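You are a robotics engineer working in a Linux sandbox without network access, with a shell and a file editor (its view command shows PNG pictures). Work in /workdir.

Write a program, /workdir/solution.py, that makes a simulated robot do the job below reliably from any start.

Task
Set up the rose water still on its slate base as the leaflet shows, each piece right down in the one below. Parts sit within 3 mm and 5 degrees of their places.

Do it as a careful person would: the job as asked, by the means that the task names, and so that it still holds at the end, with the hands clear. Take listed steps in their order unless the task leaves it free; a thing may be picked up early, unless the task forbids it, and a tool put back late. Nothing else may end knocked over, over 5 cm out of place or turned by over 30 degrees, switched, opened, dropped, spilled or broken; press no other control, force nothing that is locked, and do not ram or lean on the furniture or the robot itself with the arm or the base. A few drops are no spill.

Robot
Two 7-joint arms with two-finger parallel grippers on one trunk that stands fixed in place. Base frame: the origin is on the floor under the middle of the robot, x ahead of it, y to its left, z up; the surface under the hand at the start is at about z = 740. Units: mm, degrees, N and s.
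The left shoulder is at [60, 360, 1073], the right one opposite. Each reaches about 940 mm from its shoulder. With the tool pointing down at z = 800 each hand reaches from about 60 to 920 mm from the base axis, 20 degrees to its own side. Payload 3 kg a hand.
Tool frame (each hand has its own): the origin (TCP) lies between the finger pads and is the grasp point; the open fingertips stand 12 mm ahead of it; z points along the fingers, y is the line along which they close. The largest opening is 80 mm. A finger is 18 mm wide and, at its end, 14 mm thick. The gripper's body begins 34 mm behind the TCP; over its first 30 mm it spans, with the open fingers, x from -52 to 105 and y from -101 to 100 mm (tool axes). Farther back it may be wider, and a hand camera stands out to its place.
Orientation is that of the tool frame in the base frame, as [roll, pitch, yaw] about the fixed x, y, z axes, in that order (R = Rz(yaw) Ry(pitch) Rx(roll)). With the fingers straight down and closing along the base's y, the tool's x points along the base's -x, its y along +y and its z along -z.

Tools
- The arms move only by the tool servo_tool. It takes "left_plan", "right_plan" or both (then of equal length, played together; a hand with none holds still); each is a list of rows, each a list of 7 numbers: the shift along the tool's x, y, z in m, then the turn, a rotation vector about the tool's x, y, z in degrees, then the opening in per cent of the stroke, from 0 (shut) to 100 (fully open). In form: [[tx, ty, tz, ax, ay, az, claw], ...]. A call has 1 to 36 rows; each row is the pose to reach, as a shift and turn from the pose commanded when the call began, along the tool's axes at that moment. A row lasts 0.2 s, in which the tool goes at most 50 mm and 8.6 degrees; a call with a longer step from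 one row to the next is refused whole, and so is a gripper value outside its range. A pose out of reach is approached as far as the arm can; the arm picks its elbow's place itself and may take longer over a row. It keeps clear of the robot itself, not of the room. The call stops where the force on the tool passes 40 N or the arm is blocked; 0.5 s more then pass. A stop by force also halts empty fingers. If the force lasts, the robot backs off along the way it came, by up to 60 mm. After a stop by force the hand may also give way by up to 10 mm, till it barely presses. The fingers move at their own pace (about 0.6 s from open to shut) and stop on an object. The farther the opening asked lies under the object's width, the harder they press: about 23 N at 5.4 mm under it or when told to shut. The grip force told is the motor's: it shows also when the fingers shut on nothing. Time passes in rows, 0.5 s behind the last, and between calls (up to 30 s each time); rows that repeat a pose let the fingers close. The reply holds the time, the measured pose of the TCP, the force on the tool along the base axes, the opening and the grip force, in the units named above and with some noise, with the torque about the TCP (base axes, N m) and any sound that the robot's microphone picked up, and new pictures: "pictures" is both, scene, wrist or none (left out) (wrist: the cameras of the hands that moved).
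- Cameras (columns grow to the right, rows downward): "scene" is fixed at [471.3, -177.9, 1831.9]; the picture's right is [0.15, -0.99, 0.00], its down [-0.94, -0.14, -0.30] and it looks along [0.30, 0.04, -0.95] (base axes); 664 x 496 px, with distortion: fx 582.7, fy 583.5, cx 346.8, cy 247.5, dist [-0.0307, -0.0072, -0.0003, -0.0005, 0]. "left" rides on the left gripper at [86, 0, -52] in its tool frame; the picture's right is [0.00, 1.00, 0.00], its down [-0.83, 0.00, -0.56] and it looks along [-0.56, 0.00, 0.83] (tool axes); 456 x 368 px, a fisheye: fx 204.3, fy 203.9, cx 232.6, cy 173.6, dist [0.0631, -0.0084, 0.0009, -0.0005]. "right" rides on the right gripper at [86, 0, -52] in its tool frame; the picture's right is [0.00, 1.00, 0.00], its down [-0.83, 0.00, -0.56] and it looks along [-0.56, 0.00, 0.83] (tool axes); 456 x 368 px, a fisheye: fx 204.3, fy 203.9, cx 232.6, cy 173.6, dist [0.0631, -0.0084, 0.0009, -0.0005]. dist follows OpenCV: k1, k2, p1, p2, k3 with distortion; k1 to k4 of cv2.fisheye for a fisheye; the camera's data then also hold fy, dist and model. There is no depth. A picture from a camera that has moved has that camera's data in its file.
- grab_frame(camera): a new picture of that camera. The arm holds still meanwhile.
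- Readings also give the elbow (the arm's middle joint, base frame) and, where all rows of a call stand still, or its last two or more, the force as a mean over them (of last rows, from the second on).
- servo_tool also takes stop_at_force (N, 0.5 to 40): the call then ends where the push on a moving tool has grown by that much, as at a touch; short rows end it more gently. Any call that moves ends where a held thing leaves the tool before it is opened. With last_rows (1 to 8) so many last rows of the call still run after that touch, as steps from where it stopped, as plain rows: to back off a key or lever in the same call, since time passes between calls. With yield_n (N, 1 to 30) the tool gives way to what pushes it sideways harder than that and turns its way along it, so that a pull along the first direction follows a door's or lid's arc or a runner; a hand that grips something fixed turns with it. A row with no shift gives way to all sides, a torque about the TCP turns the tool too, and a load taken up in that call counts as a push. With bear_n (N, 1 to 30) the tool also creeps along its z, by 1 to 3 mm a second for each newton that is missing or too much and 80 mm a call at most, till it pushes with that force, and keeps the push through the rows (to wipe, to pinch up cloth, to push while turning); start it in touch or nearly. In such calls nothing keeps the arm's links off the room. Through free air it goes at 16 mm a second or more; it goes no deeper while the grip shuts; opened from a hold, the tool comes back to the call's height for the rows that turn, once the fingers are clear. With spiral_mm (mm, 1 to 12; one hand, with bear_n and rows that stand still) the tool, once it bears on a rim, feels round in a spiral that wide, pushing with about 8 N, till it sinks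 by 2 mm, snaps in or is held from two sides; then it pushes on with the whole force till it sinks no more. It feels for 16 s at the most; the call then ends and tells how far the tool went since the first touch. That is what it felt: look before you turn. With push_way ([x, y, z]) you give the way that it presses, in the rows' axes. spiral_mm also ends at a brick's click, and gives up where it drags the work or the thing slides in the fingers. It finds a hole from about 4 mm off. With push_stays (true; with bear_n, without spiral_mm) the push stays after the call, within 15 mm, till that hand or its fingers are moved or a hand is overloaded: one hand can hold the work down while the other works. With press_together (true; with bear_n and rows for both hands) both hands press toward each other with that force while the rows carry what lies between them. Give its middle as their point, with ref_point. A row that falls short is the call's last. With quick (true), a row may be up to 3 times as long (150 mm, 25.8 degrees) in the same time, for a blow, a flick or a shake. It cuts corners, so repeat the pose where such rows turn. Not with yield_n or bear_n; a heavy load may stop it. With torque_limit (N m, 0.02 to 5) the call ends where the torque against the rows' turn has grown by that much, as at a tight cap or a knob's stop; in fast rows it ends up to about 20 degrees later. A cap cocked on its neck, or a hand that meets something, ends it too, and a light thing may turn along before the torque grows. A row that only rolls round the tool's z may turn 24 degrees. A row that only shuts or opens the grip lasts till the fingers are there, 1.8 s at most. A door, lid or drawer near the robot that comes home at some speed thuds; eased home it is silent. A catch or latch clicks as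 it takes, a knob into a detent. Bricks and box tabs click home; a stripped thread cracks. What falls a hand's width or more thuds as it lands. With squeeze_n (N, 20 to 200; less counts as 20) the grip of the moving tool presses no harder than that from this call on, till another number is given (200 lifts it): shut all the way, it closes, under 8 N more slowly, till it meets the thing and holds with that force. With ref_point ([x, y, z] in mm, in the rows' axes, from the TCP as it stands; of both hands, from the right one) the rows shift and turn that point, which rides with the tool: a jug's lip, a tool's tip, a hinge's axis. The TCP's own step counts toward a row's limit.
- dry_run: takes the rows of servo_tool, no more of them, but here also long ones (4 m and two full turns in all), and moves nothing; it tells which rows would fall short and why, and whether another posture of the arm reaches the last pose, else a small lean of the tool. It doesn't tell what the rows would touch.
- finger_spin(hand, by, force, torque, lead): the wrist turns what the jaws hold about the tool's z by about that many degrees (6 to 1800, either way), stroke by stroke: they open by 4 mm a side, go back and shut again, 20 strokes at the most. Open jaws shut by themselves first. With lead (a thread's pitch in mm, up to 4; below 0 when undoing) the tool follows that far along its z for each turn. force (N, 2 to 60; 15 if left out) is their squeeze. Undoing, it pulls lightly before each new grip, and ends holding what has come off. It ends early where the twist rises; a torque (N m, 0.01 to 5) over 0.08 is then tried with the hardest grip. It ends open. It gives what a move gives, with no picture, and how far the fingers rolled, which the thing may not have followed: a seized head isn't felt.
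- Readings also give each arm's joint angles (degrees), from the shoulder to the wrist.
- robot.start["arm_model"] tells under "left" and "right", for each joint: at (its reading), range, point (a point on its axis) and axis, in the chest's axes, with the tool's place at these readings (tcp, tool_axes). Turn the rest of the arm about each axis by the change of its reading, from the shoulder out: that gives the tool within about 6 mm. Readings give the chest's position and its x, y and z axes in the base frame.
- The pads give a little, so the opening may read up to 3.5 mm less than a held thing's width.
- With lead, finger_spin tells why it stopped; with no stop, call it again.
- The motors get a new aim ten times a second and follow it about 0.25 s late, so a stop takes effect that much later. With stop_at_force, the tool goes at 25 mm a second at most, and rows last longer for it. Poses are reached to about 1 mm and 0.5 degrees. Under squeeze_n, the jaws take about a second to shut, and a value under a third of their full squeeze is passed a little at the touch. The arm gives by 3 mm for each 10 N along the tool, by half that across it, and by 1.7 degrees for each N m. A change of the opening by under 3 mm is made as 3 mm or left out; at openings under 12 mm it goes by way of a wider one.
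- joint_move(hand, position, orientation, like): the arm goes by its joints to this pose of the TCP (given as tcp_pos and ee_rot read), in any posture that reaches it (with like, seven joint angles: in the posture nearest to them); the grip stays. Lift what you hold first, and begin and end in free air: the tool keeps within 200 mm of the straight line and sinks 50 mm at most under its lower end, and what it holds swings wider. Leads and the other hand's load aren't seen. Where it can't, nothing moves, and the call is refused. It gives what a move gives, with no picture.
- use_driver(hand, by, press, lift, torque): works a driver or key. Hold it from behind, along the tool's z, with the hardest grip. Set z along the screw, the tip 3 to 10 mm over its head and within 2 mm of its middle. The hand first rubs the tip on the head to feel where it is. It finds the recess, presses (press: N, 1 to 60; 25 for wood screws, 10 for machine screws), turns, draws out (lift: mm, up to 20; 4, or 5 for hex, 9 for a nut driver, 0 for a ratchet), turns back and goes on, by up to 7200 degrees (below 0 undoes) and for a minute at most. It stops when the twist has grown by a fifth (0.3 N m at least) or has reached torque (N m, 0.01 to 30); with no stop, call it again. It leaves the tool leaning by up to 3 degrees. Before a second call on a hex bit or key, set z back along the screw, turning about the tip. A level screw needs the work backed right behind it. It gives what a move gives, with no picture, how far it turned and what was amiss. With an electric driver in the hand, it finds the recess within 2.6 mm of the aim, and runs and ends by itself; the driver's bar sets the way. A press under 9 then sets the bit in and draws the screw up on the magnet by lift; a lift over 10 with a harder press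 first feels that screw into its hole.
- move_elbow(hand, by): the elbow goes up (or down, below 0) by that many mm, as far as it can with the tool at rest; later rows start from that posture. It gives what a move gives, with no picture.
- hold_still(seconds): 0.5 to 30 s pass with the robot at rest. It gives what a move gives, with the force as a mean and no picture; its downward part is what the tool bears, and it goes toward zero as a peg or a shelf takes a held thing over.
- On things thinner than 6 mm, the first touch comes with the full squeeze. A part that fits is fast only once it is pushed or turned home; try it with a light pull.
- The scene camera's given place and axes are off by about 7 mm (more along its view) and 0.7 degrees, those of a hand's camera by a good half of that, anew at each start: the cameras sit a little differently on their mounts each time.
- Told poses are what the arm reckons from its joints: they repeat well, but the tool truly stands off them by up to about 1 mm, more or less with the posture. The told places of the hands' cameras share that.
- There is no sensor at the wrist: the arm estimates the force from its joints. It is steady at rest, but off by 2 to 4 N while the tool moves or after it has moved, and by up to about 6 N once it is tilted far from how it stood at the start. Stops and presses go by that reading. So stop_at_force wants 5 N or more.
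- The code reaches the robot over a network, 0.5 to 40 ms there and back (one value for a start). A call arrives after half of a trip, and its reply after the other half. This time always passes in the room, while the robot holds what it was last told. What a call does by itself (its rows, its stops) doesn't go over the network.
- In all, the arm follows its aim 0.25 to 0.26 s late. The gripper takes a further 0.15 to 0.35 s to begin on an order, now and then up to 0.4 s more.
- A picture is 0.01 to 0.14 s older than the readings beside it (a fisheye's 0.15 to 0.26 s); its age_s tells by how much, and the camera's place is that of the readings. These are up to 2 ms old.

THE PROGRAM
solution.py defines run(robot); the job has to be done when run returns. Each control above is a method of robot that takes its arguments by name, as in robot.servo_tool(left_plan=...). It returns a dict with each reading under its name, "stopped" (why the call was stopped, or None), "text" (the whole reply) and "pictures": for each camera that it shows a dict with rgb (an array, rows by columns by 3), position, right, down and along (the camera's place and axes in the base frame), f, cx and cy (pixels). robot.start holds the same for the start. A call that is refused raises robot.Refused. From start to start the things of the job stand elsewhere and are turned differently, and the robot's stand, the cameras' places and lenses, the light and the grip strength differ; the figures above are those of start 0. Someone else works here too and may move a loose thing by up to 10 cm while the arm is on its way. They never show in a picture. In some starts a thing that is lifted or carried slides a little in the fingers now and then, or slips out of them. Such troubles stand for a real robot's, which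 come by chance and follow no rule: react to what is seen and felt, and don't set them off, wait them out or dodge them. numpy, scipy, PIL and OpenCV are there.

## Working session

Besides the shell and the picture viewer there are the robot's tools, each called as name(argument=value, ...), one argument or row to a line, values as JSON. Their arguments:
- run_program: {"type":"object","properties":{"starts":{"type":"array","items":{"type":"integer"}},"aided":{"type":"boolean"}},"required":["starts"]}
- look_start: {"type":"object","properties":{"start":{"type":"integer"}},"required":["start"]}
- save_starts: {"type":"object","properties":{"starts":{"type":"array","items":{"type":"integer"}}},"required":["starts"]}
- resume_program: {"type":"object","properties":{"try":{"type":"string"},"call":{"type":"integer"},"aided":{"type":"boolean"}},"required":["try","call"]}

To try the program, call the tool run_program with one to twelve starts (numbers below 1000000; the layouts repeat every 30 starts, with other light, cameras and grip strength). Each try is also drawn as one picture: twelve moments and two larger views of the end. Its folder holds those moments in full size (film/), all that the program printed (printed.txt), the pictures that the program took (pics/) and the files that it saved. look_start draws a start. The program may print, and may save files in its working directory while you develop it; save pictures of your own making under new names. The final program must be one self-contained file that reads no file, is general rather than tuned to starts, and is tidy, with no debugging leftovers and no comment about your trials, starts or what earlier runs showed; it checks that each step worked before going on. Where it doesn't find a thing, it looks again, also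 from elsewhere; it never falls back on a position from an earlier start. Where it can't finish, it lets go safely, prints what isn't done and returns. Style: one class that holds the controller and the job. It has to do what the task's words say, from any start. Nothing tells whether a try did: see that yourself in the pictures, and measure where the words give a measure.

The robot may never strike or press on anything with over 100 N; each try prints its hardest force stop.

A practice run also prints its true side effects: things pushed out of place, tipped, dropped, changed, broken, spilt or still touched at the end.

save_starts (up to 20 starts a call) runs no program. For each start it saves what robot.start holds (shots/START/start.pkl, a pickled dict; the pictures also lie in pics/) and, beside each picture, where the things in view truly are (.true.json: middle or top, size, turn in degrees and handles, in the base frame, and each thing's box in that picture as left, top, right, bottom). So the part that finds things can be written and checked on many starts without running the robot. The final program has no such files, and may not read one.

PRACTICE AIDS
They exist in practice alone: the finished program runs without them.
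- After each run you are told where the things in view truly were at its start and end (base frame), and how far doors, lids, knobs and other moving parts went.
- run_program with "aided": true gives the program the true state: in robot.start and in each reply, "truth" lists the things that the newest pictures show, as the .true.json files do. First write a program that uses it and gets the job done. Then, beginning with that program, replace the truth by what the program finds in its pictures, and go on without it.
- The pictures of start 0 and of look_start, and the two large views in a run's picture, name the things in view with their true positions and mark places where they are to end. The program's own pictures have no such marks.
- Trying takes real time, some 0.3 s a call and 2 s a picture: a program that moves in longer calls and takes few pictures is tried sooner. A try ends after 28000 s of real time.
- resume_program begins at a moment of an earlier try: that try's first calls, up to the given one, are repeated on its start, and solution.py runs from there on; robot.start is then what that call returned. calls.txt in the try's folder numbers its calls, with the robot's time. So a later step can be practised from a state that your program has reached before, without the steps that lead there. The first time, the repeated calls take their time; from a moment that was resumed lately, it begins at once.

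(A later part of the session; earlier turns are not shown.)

```bash
cd /workdir; ls; ls dev runs; cat dev/base.py; cat dev/geo.py
```

```text
dev
layouts.json
pics
runs
shots
solution.py
start0
tab.py
dev:
a1.py
a2.py
a3.py
a4.py
a5.py
a6.py
a7.py
base.py
c9.pkl
chk.py
corr.pkl
fit.py
geo.py
mont.py

runs:
002_start1
004_start3
005_start4
006_start9
007_start0
008_start4
009_start0
009_start1
009_start10
009_start11
009_start2
009_start3
009_start4
009_start5
009_start6
009_start7
009_start8
009_start9
import numpy as np, pickle, cv2
from scipy.spatial.transform import Rotation as Rot
def down(yaw=0.0, pitch=0.0):
    # yaw 0: camera on the robot's side; pitch>0: fingers lean forward
    return (Rot.from_euler('z',yaw,degrees=True)*Rot.from_euler('y',-pitch,degrees=True)).as_matrix()@np.diag([-1.,1,-1])
CAMP=np.array([86.,0,-52])
class Dev:
    def __init__(s,robot):
        s.r=robot; s.last=robot.start; s.claw={'left':100,'right':100}; s.n=0
    def pose(s,h):
        return np.array(s.last[h+'_tcp_pos'],float),Rot.from_euler('xyz',s.last[h+'_ee_rot'],degrees=True).as_matrix()
    def move(s,h,p,R=None,claw=None,step=45,**kw):
        if claw is not None: s.claw[h]=claw
        while True:
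            p0,R0=s.pose(h)
            if R is None: R=R0
            d=R0.T@(np.array(p,float)-p0); rv=Rot.from_matrix(R0.T@R).as_rotvec(degrees=True)
            n=int(max(1,np.ceil(np.linalg.norm(d)/step),np.ceil(np.linalg.norm(rv)/8)))
            rows=[[*(d*k/n/1000),*(rv*k/n),s.claw[h]] for k in range(1,min(n,35)+1)]
            rows.append(rows[-1])
            s.last=s.r.servo_tool(**{h+'_plan':[[float(v) for v in r] for r in rows]},**kw)
            if n<=35 or s.last['stopped']: break
        if s.last['stopped']: print('stopped',s.last['stopped'])
        e=np.linalg.norm(s.pose(h)[0]-p)
        if e>3: print('short',h,p,e)
        return s.last
    def snap(s,c,name):
        r=s.r.grab_frame(camera=c)
        p=r['pictures'][c]
        pickle.dump(dict(pic=p,truth=r.get('truth'),read={k:v for k,v in s.last.items() if k not in('pictures','truth')}),open(f'{name}.pkl','wb'))
        cv2.imwrite(f'{name}.png',p['rgb'][:,:,::-1])
        return r
    def aim(s,h,target,dist,yaw,pitch):
        R=down(yaw,pitch)
        along=R@np.array([-0.5616,0,0.8274])
        cam=np.array(target,float)-along*dist
        return cam-R@CAMP,R
import numpy as np, cv2, pickle
from scipy.spatial.transform import Rotation as Rot
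np.set_printoptions(precision=2,suppress=True,linewidth=160)
def load(f):
    d=pickle.load(open(f,'rb')); return d
def campose(p,corr=None):
    R=np.array([p['right'],p['down'],p['along']],float).T
    U,_,V=np.linalg.svd(R);R=U@V
    c=np.array(p['position'],float)
    if corr is not None:
        c=c+R@corr[:3]; R=R@Rot.from_rotvec(corr[3:],degrees=True).as_matrix()
    return c,R
def project(p,P,corr=None):
    c,R=campose(p,corr)
    q=(np.asarray(P,float)-c)@R
    k=p['dist']
    if p['model']=='fisheye':
        r=np.hypot(q[...,0],q[...,1])+1e-9; t=np.arctan2(r,q[...,2]);t2=t*t
        s=t*(1+t2*(k[0]+t2*(k[1]+t2*(k[2]+t2*k[3]))))/r
        x,y=q[...,0]*s,q[...,1]*s
    else:
        a,b=q[...,0]/q[...,2],q[...,1]/q[...,2];r2=a*a+b*b;g=1+r2*(k[0]+r2*(k[1]+r2*k[4]))
        x=a*g+2*k[2]*a*b+k[3]*(r2+2*a*a);y=b*g+k[2]*(r2+2*b*b)+2*k[3]*a*b
    return np.stack([x*p['f']+p['cx'],y*p['fy']+p['cy']],-1)
def plane_view(p,o,u,v,ur,vr,sc,corr=None,grid=10):
    U,V=np.meshgrid(np.arange(ur[0],ur[1],1/sc),np.arange(vr[1],vr[0],-1/sc))
    P=np.array(o,float)+U[...,None]*np.array(u)+V[...,None]*np.array(v)
    uv=project(p,P,corr).astype(np.float32)
    im=cv2.remap(p['rgb'][:,:,::-1].copy(),uv[...,0],uv[...,1],cv2.INTER_CUBIC)
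    im=(255*(im/255.)**0.75).astype(np.uint8)
    if grid:
        for a in range(int(np.ceil(ur[0]/grid))*grid,int(ur[1]),grid):
            x=int(round((a-ur[0])*sc));im[::4,x]=(255,255,0);cv2.putText(im,str(a),(x-8,12),0,0.35,(255,0,0))
        for b in range(int(np.ceil(vr[0]/grid))*grid,int(vr[1]),grid):
            y=min(int(round((vr[1]-b)*sc)),im.shape[0]-1);im[y,::4]=(255,255,0);cv2.putText(im,str(b),(0,y-2),0,0.35,(255,0,0))
    return im
def side_view(p,c,ur,vr,sc,corr=None):
    cam,_=campose(p,corr);d=np.array(c,float)-cam;d[2]=0;D=np.linalg.norm(d);d/=D
    im=plane_view(p,c,[d[1],-d[0],0],[0,0,1],ur,vr,sc,corr)
    cv2.putText(im,'D%.0f H%.0f'%(D,cam[2]-c[2]),(30,30),0,0.5,(0,0,255))
    return im
def tile(ims,cols):
    h=max(i.shape[0] for i in ims);w=max(i.shape[1] for i in ims)
    M=np.zeros((h*((len(ims)+cols-1)//cols),w*cols,3),np.uint8)
    for k,i in enumerate(ims): M[k//cols*h:k//cols*h+i.shape[0],k%cols*w:k%cols*w+i.shape[1]]=i
    return M
```

```bash
cd /workdir; cat dev/fit.py; cat solution.py; cat dev/mont.py; cat tab.py
```

```text
from geo import *
import itertools
M={
'tea':dict(rims=[(19,0),(19,16)],walls=[[(19,0),(19,16)]],solid=[[(0,0),(19,0),(19,16),(0,16)]]),
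'sleeve':dict(rims=[(29,0),(29,45),(26,45),(26,0)],walls=[[(29,0),(29,45)]],solid=[[(26,0),(29,0),(29,45),(26,45)]]),
'boiler':dict(rims=[(25,0),(29.5,92),(26,92),(29.5,72)],walls=[[(29.5,72),(29.5,92)],[(33,8),(40,17),(44,28),(45,39),(43.5,50),(39,61),(31,71)]],solid=[[(0,0),(25,0),(25,6),(30,6),(33,8),(40,17),(44,28),(45,39),(43.5,50),(39,61),(29.5,72),(29.5,92),(26,92),(26,10),(0,10)]]),
'cooler':dict(rims=[(9,0),(27,14),(27,22),(27,84),(27,92),(8.3,105),(5.3,105),(8.3,92)],walls=[[(9,0),(9,14)],[(27,14),(27,22)],[(27,84),(27,92)],[(8.3,92),(8.3,105)]],solid=[[(0,0),(9,0),(9,14),(27,14),(27,22),(0,22)],[(0,84),(27,84),(27,92),(8.3,92),(8.3,105),(5.3,105),(5.3,92),(0,92)]]),
'onion':dict(rims=[(25.5,0),(29.5,10),(29.5,22),(8.3,60),(5.5,60),(8.3,46)],walls=[[(25.5,0),(25.5,10)],[(29.5,10),(29.5,22)],[(29.3,22),(28.3,27),(25.5,32),(20,38),(14,42.5),(8.5,46)],[(8.3,46),(8.3,60)]],solid=[[(0,0),(25.5,0),(25.5,10),(29.5,10),(29.5,22),(28.3,27),(25.5,32),(20,38),(8.3,46),(8.3,60),(5.5,60),(5.5,46),(0,46)]]),
'petal':dict(rims=[(25.5,0),(29.5,10),(29.5,18),(29.5,44),(29.5,56),(26,56),(26,44)],walls=[[(25.5,0),(25.5,10)],[(29.5,10),(29.5,18)],[(29.5,44),(29.5,56)]],solid=[[(0,0),(25.5,0),(25.5,10),(29.5,10),(29.5,18),(23,18),(23,36),(0,36)],[(26,44),(29.5,44),(29.5,56),(26,56)]]),
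'bottle':dict(rims=[(27,0),(27.2,15),(27.2,48),(13.3,85),(10,85)],walls=[[(27,1),(27,52)],[(27,52),(24,60),(13,68)],[(12.3,68),(12.3,82)]],solid=[[(26,15),(27.2,15),(27.2,48),(26,48)]]),
'small':dict(rims=[(25,4),(20,4)],walls=[],solid=[[(20,0),(25,0),(25,4),(20,4)]]),
'large':dict(rims=[(32,12),(28,12),(32,0),(28,0)],walls=[],solid=[[(28,0),(32,0),(32,12),(28,12)]]),
}
def mask_of(m):
    k=np.zeros((4*130,4*60),np.uint8)
    for p in m['solid']: cv2.fillPoly(k,[np.int32(np.round(np.array(p)*4))],1)
    k=cv2.erode(np.hstack([k[:,:4],k]),np.ones((5,5),np.uint8),borderValue=0)[:,4:]
    return k>0
def hidden(m,P,eye):
    if 'mask' not in m: m['mask']=mask_of(m)
    d=eye-P;L=np.linalg.norm(d,axis=1,keepdims=True);d=d/L
    t=np.concatenate([np.arange(1,12,0.75),np.arange(12,260,1.5)])
    Q=P[:,None]+d[:,None]*t[:,None]
    r=np.rint(np.hypot(Q[...,0],Q[...,1])*4).astype(int);z=np.rint(Q[...,2]*4).astype(int)
    ok=(r<240)&(z>=0)&(z<520)&(t<L)
    return (m['mask'][np.clip(z,0,519),np.minimum(r,239)]&ok).any(1)
def edges(m,eye,step=2.5):
    az=np.arctan2(eye[1],eye[0]);D=np.hypot(eye[0],eye[1]);Ps=[];Ts=[];I=[];N=[]
    for i,(r,z) in enumerate(m['rims']):
        a=az+np.linspace(0,2*np.pi,max(16,int(2*np.pi*r/step)),endpoint=False)
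        Ps.append(np.c_[r*np.cos(a),r*np.sin(a),z+0*a]);Ts.append(np.c_[-np.sin(a),np.cos(a),0*a]);I+=[('rim',i,r,z)]*len(a)
    for i,w in enumerate(m['walls']):
        w=np.array(w,float)
        for j,(a,b) in enumerate(zip(w[:-1],w[1:])):
            L=np.linalg.norm(b-a);n=max(1,int(L/step));q=a+(b-a)*((np.arange(n)+.5)/n)[:,None]
            nr,nz=(b-a)[1]/L,-(b-a)[0]/L
            c=(q[:,0]-nz*(eye[2]-q[:,1])/nr)/D;ok=np.abs(c)<1;q=q[ok]
            for s in(-1,1):
                f=az+s*np.arccos(c[ok]);P=np.c_[q[:,0]*np.cos(f),q[:,0]*np.sin(f),q[:,1]]
                Ps.append(P);T=np.cross(np.c_[nr*np.cos(f),nr*np.sin(f),nz+0*f],P-eye);Ts.append(T/np.linalg.norm(T,axis=1,keepdims=True));I+=[('wall',i,j,*((a+b)/2),nr,nz)]*len(f)
    P=np.vstack(Ps);T=np.vstack(Ts);ok=~hidden(m,P,eye)
    return P[ok],T[ok],[i for i,o in zip(I,ok) if o]
def hand_hidden(p,P,gap,corr):
    c0,R0=campose(p);Mt=np.array([[0,1,0],[-0.8274,0,-0.5616],[-0.5616,0,0.8274]]).T
    Rt=R0@Mt.T;pt=c0-Rt@np.array([86,0,-52.])
    eye=(campose(p,corr)[0]-pt)@Rt;Q=(P-pt)@Rt;d=Q-eye
    bad=(d[:,2]/np.maximum(-d[:,0],1e-6)<0.36)
    for x in(-11,0,11):
        t=(x-eye[0])/np.minimum(d[:,0],-1e-6);X=eye+d*t[:,None]
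        y=np.abs(X[:,1])-gap/2
        bad|=(t<1.02)&(X[:,2]<14)&(y>-2)&(y<np.interp(X[:,2],[-25,0],[30,17]))
    return bad
def measure(p,uv,n,w):
    if 'sm' not in p: p['sm']=cv2.GaussianBlur(p['rgb'].astype(np.float32),(0,0),0.7)
    s=np.arange(-w-1,w+1.01,0.5);t=np.c_[-n[:,1],n[:,0]]
    prof=0
    for k in(-1,0,1):
        q=(uv[:,None]+s[:,None]*n[:,None]+k*t[:,None]).astype(np.float32)
        prof=prof+cv2.remap(p['sm'],q[...,0],q[...,1],cv2.INTER_CUBIC,borderMode=cv2.BORDER_REPLICATE)/3
    g=np.linalg.norm(prof[:,2:]-prof[:,:-2],axis=2);s=s[1:-1]
    a,b,c=g[:,:-2],g[:,1:-1],g[:,2:];s=s[1:-1]
    sc=np.where((b>=a)&(b>c),b/(b+10)*np.exp(-0.5*(s/(0.6*w))**2),0);k=sc.argmax(1);i=np.arange(len(k))
    a,b,c=a[i,k],b[i,k],c[i,k]
    off=s[k]+0.25*(a-c)/np.minimum(a-2*b+c,-1e-6)
    wt=np.where(sc[i,k]>0,b*b/(b*b+8**2),0)
    return np.where(wt>0,off,0),wt
def observe(v,o,objs,corr,w):
    p=v['pic'];m=M[o['m']];eye=campose(p,corr)[0]
    P,T,I=edges(m,eye-o['p']);P=P+o['p']
    ok=~hand_hidden(p,P,v['read'].get(v.get('h','left')+'_finger_gap',80),corr)
    for q in objs:
        if q is not o and q['m'] in M and np.linalg.norm(q['p']-o['p'])<200: ok&=~hidden(M[q['m']],P-q['p'],eye-q['p'])
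    uv=project(p,P,corr);t=project(p,P+0.2*T,corr)-uv;t/=np.linalg.norm(t,axis=1,keepdims=True)+1e-9;n=np.c_[t[:,1],-t[:,0]]
    ok&=(uv[:,0]>4)&(uv[:,0]<451)&(uv[:,1]>4)&(uv[:,1]<363)&(np.hypot(uv[:,0]-p['cx'],uv[:,1]-p['cy'])<225)
    P,uv,n=P[ok],uv[ok],n[ok];I=[i for i,k in zip(I,ok) if k]
    if len(P)<5: return None
    off,wt=measure(p,uv,n,w)
    return P,uv,n,off,wt,I
def bundle(views,objs,corr,ws=(8,8,5,5,3,3,2,2,2),maxd=260,zs=0.2):
    for w in ws:
        A=[];b=[];W=[];rec=[]
        for v in views:
            for j,o in enumerate(objs):
                if o['m'] not in M or o.get('skip') or np.linalg.norm(o['p']-v['pic']['position'])>maxd: continue
                r=observe(v,o,objs,corr,w)
                if r is None: continue
                P,uv,n,off,wt,I=r;J=np.zeros((len(P),6+3*len(objs)))
                f=lambda P2,c:((project(v['pic'],P2,c)-uv)*n).sum(1)/0.01
                for k in range(6): J[:,k]=f(P,corr+0.01*np.eye(6)[k])
                for k in range(3): J[:,6+3*j+k]=f(P+0.01*np.eye(3)[k],corr)
                rad=P-o['p'];rad[:,2]=0;rad/=np.linalg.norm(rad,axis=1,keepdims=True)
                rec.append((o['m'],I,off,wt,f(P+0.01*rad,corr),J[:,8+3*j]))
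                A.append(J);b.append(off);W.append(wt)
        A=np.vstack(A);b=np.concatenate(b);W=np.concatenate(W);x=np.zeros(A.shape[1])
        pri=np.r_[[1/25]*3,[4]*3,[1/1.,1/1.,1/zs**2]*len(objs)]*25
        x0=np.r_[corr,np.concatenate([o['p']-o['p0'] for o in objs])]
        for it in range(5):
            ww=W/(1+((b-A@x)/(0.3*w))**2)
            x=np.linalg.solve(A.T@(A*ww[:,None])+np.diag(pri),A.T@(ww*b)-pri*x0)
        corr=corr+x[:6]
        for j,o in enumerate(objs): o['p']=o['p']+x[6+3*j:9+3*j]
    print('corr',corr,'mad',np.median(np.abs(b[W>0.5])))
    return corr,rec
def shape_report(rec):
    D={}
    for m,I,off,wt,jr,jz in rec:
        for i,*r in zip(I,off,wt,jr,jz): D.setdefault((m,i),[]).append(r)
    for (m,i),r in sorted(D.items()):
        off,wt,jr,jz=np.array(r).T
        A=np.c_[jr,jz] if i[0]=='rim' else (jr*i[-2]+jz*i[-1])[:,None]
        x=np.zeros(A.shape[1])
        for it in range(8):
            ww=wt/(1+((off-A@x)/0.5)**2);x=np.linalg.solve(A.T@(A*ww[:,None])+1*np.eye(len(x)),A.T@(ww*off))
        print(m,i[0],np.array(i[2:4] if i[0]=='rim' else i[3:5]),'->',x,'n',len(off),'w %.2f'%ww.mean())
def overlay(v,objs,corr,sc=3,o=None,size=70):
    p=v['pic'];im=cv2.resize((255*(p['rgb'][:,:,::-1]/255.)**0.7).astype(np.uint8),None,fx=sc,fy=sc,interpolation=cv2.INTER_CUBIC)
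    for q in objs:
        if q['m'] not in M: continue
        r=observe(v,q,objs,corr,2)
        if r is None: continue
        for u in r[1]: cv2.circle(im,tuple(np.int32(np.round((u+.5)*sc-.5))),1,(0,255,0),-1)
    if o is not None:
        u=np.int32(project(p,o,corr)*sc);s=size*sc
        im=cv2.copyMakeBorder(im,s,s,s,s,0)[u[1]:u[1]+2*s,u[0]:u[0]+2*s]
    return cv2.rotate(im,cv2.ROTATE_180)
NAMES={'tea light':'tea','stove sleeve':'sleeve','copper boiler':'boiler','petal column':'petal','onion head':'onion','rose water bottle':'bottle','coil cooler':'cooler'}
def objects(truth):
    O=[]
    for t in truth:
        c=np.array([*t['centre'][:2],t['foot_top_z'][0]])
        if t['name'] in NAMES: O.append(dict(m=NAMES[t['name']],p=c))
        if t['name']=='slate base':
            a=np.radians(t['yaw']);u=np.array([np.cos(a),np.sin(a),0])
            O+=[dict(m='small',p=c-55*u+[0,0,16]),dict(m='large',p=c+67*u+[0,0,16])]
    for o in O:o['p0']=o['p'].copy()
    return O
import numpy as np, pickle, cv2
from scipy.spatial.transform import Rotation as Rot
def down(yaw=0.0, pitch=0.0):
    # yaw 0: camera on the robot's side; pitch>0: fingers lean forward
    return (Rot.from_euler('z',yaw,degrees=True)*Rot.from_euler('y',-pitch,degrees=True)).as_matrix()@np.diag([-1.,1,-1])
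CAMP=np.array([86.,0,-52])
class Dev:
    def __init__(s,robot):
        s.r=robot; s.last=robot.start; s.claw={'left':100,'right':100}; s.n=0
    def pose(s,h):
        return np.array(s.last[h+'_tcp_pos'],float),Rot.from_euler('xyz',s.last[h+'_ee_rot'],degrees=True).as_matrix()
    def move(s,h,p,R=None,claw=None,step=45,**kw):
        if claw is not None: s.claw[h]=claw
        while True:
            p0,R0=s.pose(h)
            if R is None: R=R0
            d=R0.T@(np.array(p,float)-p0); rv=Rot.from_matrix(R0.T@R).as_rotvec(degrees=True)
            n=int(max(1,np.ceil(np.linalg.norm(d)/step),np.ceil(np.linalg.norm(rv)/8)))
            rows=[[*(d*k/n/1000),*(rv*k/n),s.claw[h]] for k in range(1,min(n,35)+1)]
            rows.append(rows[-1])
            s.last=s.r.servo_tool(**{h+'_plan':[[float(v) for v in r] for r in rows]},**kw)
            if n<=35 or s.last['stopped']: break
        if s.last['stopped']: print('stopped',s.last['stopped'])
        e=np.linalg.norm(s.pose(h)[0]-p)
        if e>3: print('short',h,p,e)
        return s.last
    def snap(s,c,name):
        r=s.r.grab_frame(camera=c)
        p=r['pictures'][c]
        pickle.dump(dict(pic=p,truth=r.get('truth'),read={k:v for k,v in s.last.items() if k not in('pictures','truth')}),open(f'{name}.pkl','wb'))
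        cv2.imwrite(f'{name}.png',p['rgb'][:,:,::-1])
        return r
    def aim(s,h,target,dist,yaw,pitch):
        R=down(yaw,pitch)
        along=R@np.array([-0.5616,0,0.8274])
        cam=np.array(target,float)-along*dist
        return cam-R@CAMP,R
def run(robot):
    d=Dev(robot)
    T={t['name']:t for t in robot.start['truth']}
    c=np.array(T['slate base']['centre'][:2])
    def snap(h,n):
        d.snap(h,n)
    for h,s in(('left',1),('right',-1)):
        d.move(h,[430,360*s,1080],down())
    for h,s in(('left',1),('right',-1)):
        for k,(x,y) in enumerate(((640,380),(770,320),(640,150),(750,70))):
            d.move(h,[x,y*s,1000],down(),step=35); snap(h,f'{h}_s{k}')
        S=np.array([60,360*s]);v=c-S;az=np.degrees(np.arctan2(v[1],v[0]));L=np.linalg.norm(v)
        p=S+v/L*min(L,770)
        for k,yaw in enumerate((-75*s,0,75*s)):
            d.move(h,[*p,900],down(az+yaw),step=35); snap(h,f'{h}_c{k}')
        d.move(h,[430,360*s,1080],down())
import sys,cv2,numpy as np
# mont.py out cols scale rot files...
out,cols,sc,rot=sys.argv[1],int(sys.argv[2]),float(sys.argv[3]),int(sys.argv[4])
ims=[]
for f in sys.argv[5:]:
    im=cv2.imread(f)
    if rot: im=cv2.rotate(im,cv2.ROTATE_180)
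    im=cv2.resize(im,None,fx=sc,fy=sc,interpolation=cv2.INTER_CUBIC)
    cv2.putText(im,f.split('/')[-1][:-4],(3,14),0,0.5,(0,255,0),1)
    ims.append(im)
h=max(i.shape[0] for i in ims);w=max(i.shape[1] for i in ims)
M=np.zeros((h*((len(ims)+cols-1)//cols),w*cols,3),np.uint8)
for k,i in enumerate(ims): M[k//cols*h:k//cols*h+i.shape[0],k%cols*w:k%cols*w+i.shape[1]]=i
cv2.imwrite(out,M)
import json,pickle,numpy as np
names=['slate base','tea light','stove sleeve','copper boiler','petal column','onion head','rose water bottle','coil cooler','swan neck pipe','cooler block']
L={}
for s in range(40):
    T=L.setdefault(s%30,{})
    for c in ['scene','left','right']:
        for t in json.load(open(f'shots/{s}/pics/000_{c}.true.json'))['things']:
            T.setdefault(t['name'],t)
json.dump(L,open('layouts.json','w'))
print(names)
for s,T in L.items():
    print(s,' | '.join('%4d %4d'%tuple(T[n]['centre'][:2])+(' %4d'%T[n]['yaw'] if n in('slate base','swan neck pipe','cooler block') else '')+('*' if T[n]['foot_top_z'][0]!=740 and n!='swan neck pipe' else '') if n in T else '?' for n in names))
print({n for T in L.values() for n in T})
print({(n,tuple(T[n]['size']),tuple(T[n]['foot_top_z'])) for T in L.values() for n in T})
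import cv2
im=np.full((5*330,6*330*1,3),255,np.uint8)
im=np.full((6*300,5*480,3),255,np.uint8)
for s,T in L.items():
    o=np.array([(s%5)*480,(s//5)*300])
    def P(x,y): return o+np.array([(650-y)*0.4,(1100-x)*0.4])
    cv2.rectangle(im,tuple(o),tuple(o+[479,299]),(0,0,0))
    cv2.putText(im,str(s),tuple(o+[5,20]),0,0.6,(0,0,0))
    cv2.circle(im,tuple(P(500,0).astype(int)),3,(0,0,255),-1)
    for n,t in T.items():
        x,y,_=t['centre'];a=np.radians(t['yaw']);w,h,_=t['size']
        if y>640: continue
        if abs(w-h)<3 and 'block' not in n:
            cv2.circle(im,tuple(P(x,y).astype(int)),int(w*0.2),(200,0,0))
        else:
            pts=[P(x+i*w/2*np.cos(a)-j*h/2*np.sin(a),y+i*w/2*np.sin(a)+j*h/2*np.cos(a)) for i,j in((1,1),(1,-1),(-1,-1),(-1,1))]
            cv2.polylines(im,[np.int32(pts)],True,(0,120,0))
        cv2.putText(im,n.split()[0][:3] if n!='rose water bottle' else 'bot',tuple((P(x,y)+[-10,4]).astype(int)),0,0.4,(0,0,0))
cv2.imwrite('pics/layouts.png',im)
```

View /workdir/pics/layouts.png

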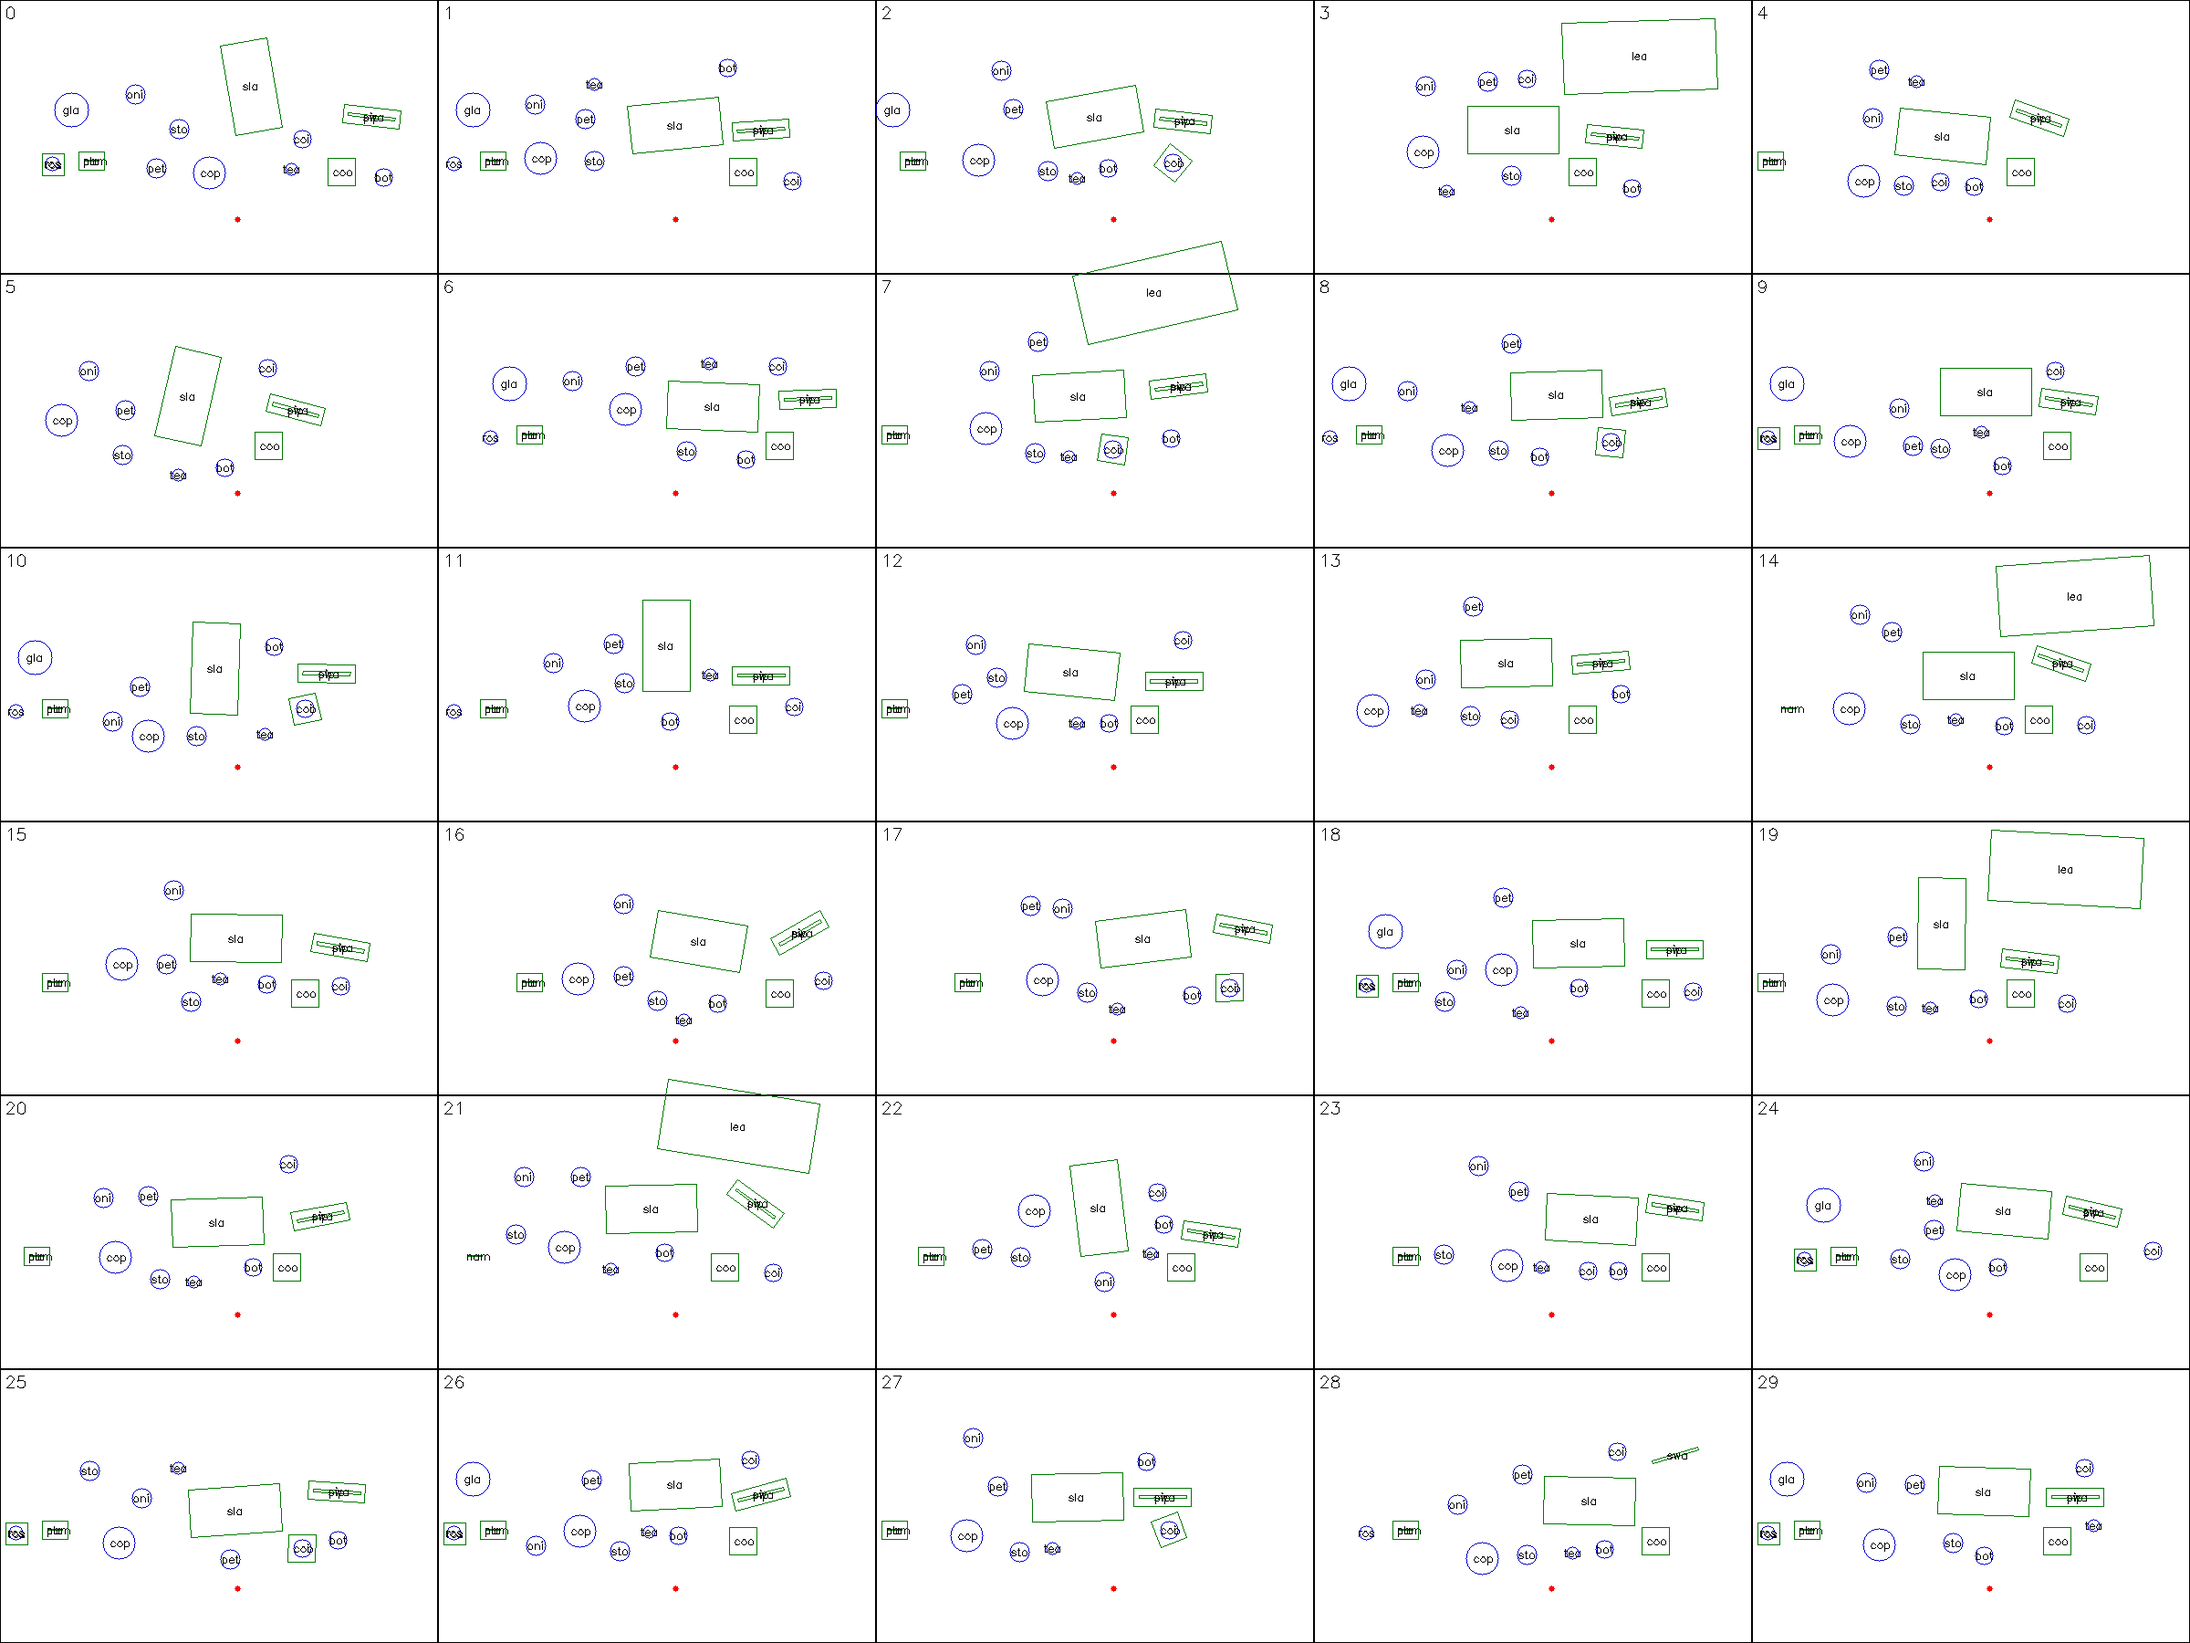

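View /workdir/start0/pics/000_scene.png

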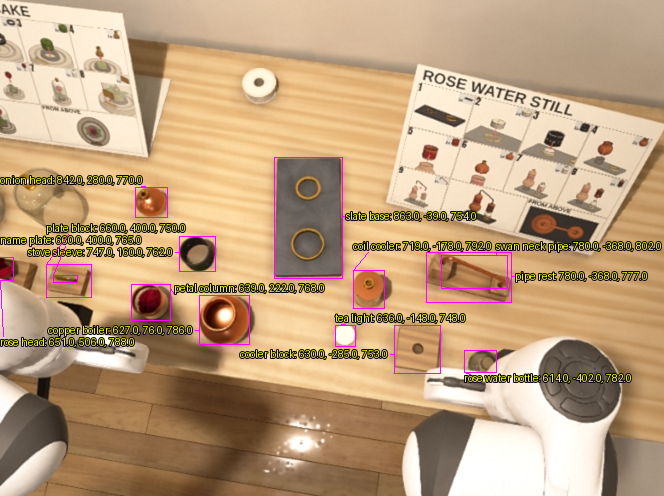

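```bash
cd /workdir; python3 dev/mont.py pics/m.png 4 1 1 runs/009_start2/left_s{1,0,2,3}.png runs/009_start2/right_s{3,2,0,1}.png runs/009_start2/left_c{0,1,2}.png  runs/009_start2/right_c1.png; python3 tab.py | cut -c1-200 | head -34
```

```text
['slate base', 'tea light', 'stove sleeve', 'copper boiler', 'petal column', 'onion head', 'rose water bottle', 'coil cooler', 'swan neck pipe', 'cooler block']
0  863  -39 -170 |  636 -148 |  747  160 |  627   76 |  639  222 |  842  280 |  614 -402 |  719 -178 |  780 -368  -96 |  630 -285  -90
1  756   -1  -84 |  869  221 |  660  222 |  666  370 |  773  247 |  815  383 |  914 -143 |  603 -321 |  744 -235  -87 |  630 -185  -90
2  780   50  -80 |  611   99 |  632  180 |  661  370 |  802  274 |  907  307 |  640   15 |  653 -163* |  768 -192  -96 |  653 -163 -129
3  745  105  -90 |  577  286 |  619  110 |  684  352 |  876  175 |  864  345 |  583 -222 |  885   67 |  726 -175  -96 |  630  -85  -90
4  727  127  -96 |  877  199 |  591  233 |  603  345 |  909  301 |  777  318 |  590   41 |  601  135 |  776 -137 -109 |  630  -85  -90
5  764  134  -13 |  550  161 |  603  314 |  698  482 |  727  306 |  833  406 |  570   34 |  841  -84 |  727 -160 -105 |  630  -85  -90
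6  736 -104  -92 |  853  -94 |  613  -32 |  729  137 |  846  108 |  807  281 |  592 -194 |  847 -281 |  757 -364  -88 |  630 -285  -90
7  764   93  -87 |  599  122 |  609  214 |  677  348 |  914  206 |  834  339 |  648 -158 |  619    1* |  791 -180  -83 |  619    1  -99
8  768  -15  -88 |  735  225 |  617  143 |  617  283 |  908  110 |  780  395 |  600   31 |  638 -163* |  749 -240  -81 |  638 -163  -95
9  776   10  -90 |  667   21 |  622  133 |  641  381 |  630  209 |  732  247 |  575  -36 |  833 -180 |  750 -218  -98 |  630 -185  -90
10  769   60  178 |  590  -77 |  585  111 |  584  243 |  720  267 |  623  341 |  828 -102 |  658 -186* |  755 -245  -91 |  658 -186  -78
11  831   25 -180 |  752  -95 |  730  140 |  667  250 |  836  169 |  785  333 |  625   14 |  664 -325 |  750 -235  -90 |  630 -185  -90
12  759  113  -96 |  620   98 |  744  318 |  619  276 |  698  415 |  833  376 |  618   12 |  847 -192 |  734 -167  -90 |  630  -85  -90
13  783  122  -89 |  653  361 |  640  221 |  653  488 |  939  215 |  740  343 |  698 -191 |  630  114 |  785 -137  -86 |  630  -85  -90
14  750   57  -90 |  629   91 |  616  216 |  660  383 |  870  267 |  916  354 |  611  -40 |  614 -265 |  783 -197 -109 |  630 -135  -90
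15  780    2   89 |  668   46 |  606  127 |  709  317 |  709  194 |  912  174 |  654  -80 |  649 -284 |  755 -283 -100 |  630 -185  -90
16  771  -65 -100 |  557  -23 |  610   48 |  669  266 |  676  141 |  874  142 |  601 -117 |  664 -406 |  795 -343  -60 |  630 -285  -90
17  778  -83  -83 |  586  -11 |  632   71 |  667  195 |  868  226 |  862  140 |  623 -217 |  645 -319* |  806 -357 -101 |  645 -319  -89
18  767  -76  -89 |  576   85 |  606  292 |  693  136 |  891  132 |  695  259 |  643  -76 |  633 -388 |  750 -339  -90 |  630 -285  -90
19  820  130  179 |  589  162 |  594  253 |  612  428 |  783  251 |  737  435 |  613   29 |  602 -214 |  717 -111  -97 |  630  -85  -90
20  752   53   92 |  590  118 |  596  212 |  657  333 |  825  244 |  819  366 |  629  -43 |  912 -141 |  768 -229  -79 |  630 -135  -90
21  788   64  -89 |  623  177 |  719  437 |  684  305 |  876  258 |  877  415 |  670   30 |  613 -268 |  803 -220 -126 |  630 -135  -90
22  791   39 -173 |  666 -103 |  657  255 |  785  216 |  680  358 |  588   24 |  746 -139 |  833 -122 |  720 -268  -98 |  630 -185  -90
23  761 -111  -93 |  628   26 |  665  294 |  635  122 |  836   88 |  907  198 |  618 -183 |  618 -101 |  792 -340  -98 |  630 -285  -90
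24  783  -42  -95 |  812  149 |  652  243 |  610   95 |  731  151 |  920  178 |  630  -24 |  675 -448 |  780 -282 -103 |  630 -285  -90
25  712    5  -86 |  829  161 |  821  404 |  625  323 |  578   18 |  747  262 |  632 -275 |  609 -178* |  764 -273  -93 |  609 -178  -91
26  783   -1   93 |  655   72 |  602  151 |  657  262 |  796  229 |  617  382 |  643   -9 |  851 -206 |  756 -235  -75 |  630 -185  -90
27  748   98   91 |  608  167 |  599  256 |  644  401 |  778  317 |  912  383 |  847  -92 |  660 -153* |  750 -135  -90 |  660 -153  -70
28  738 -106  -91 |  597  -58 |  592   66 |  581  189 |  811   80 |  729  257 |  607 -147 |  873 -180 |  864 -340  -73 |  630 -285  -90
29  765   13  -92 |  671 -285 |  625   99 |  620  302 |  784  204 |  790  336 |  588   14 |  828 -260 |  750 -235  -90 |  630 -185  -90
{'coil cooler', 'slate base', 'onion head', 'plate block', 'rose block', 'rose head', 'tea light', 'cooler block', 'leaflet', 'rose water bottle', 'petal column', 'glass dome', 'name plate', 'stove sl
{('cooler block', (75.0, 75.0, 26.0), (740.0, 766.0)), ('coil cooler', (54.0, 54.0, 105.0), (740.0, 845.0)), ('onion head', (59.0, 59.0, 60.0), (740.0, 800.0)), ('rose block', (60.0, 60.0, 30.0), (740
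```

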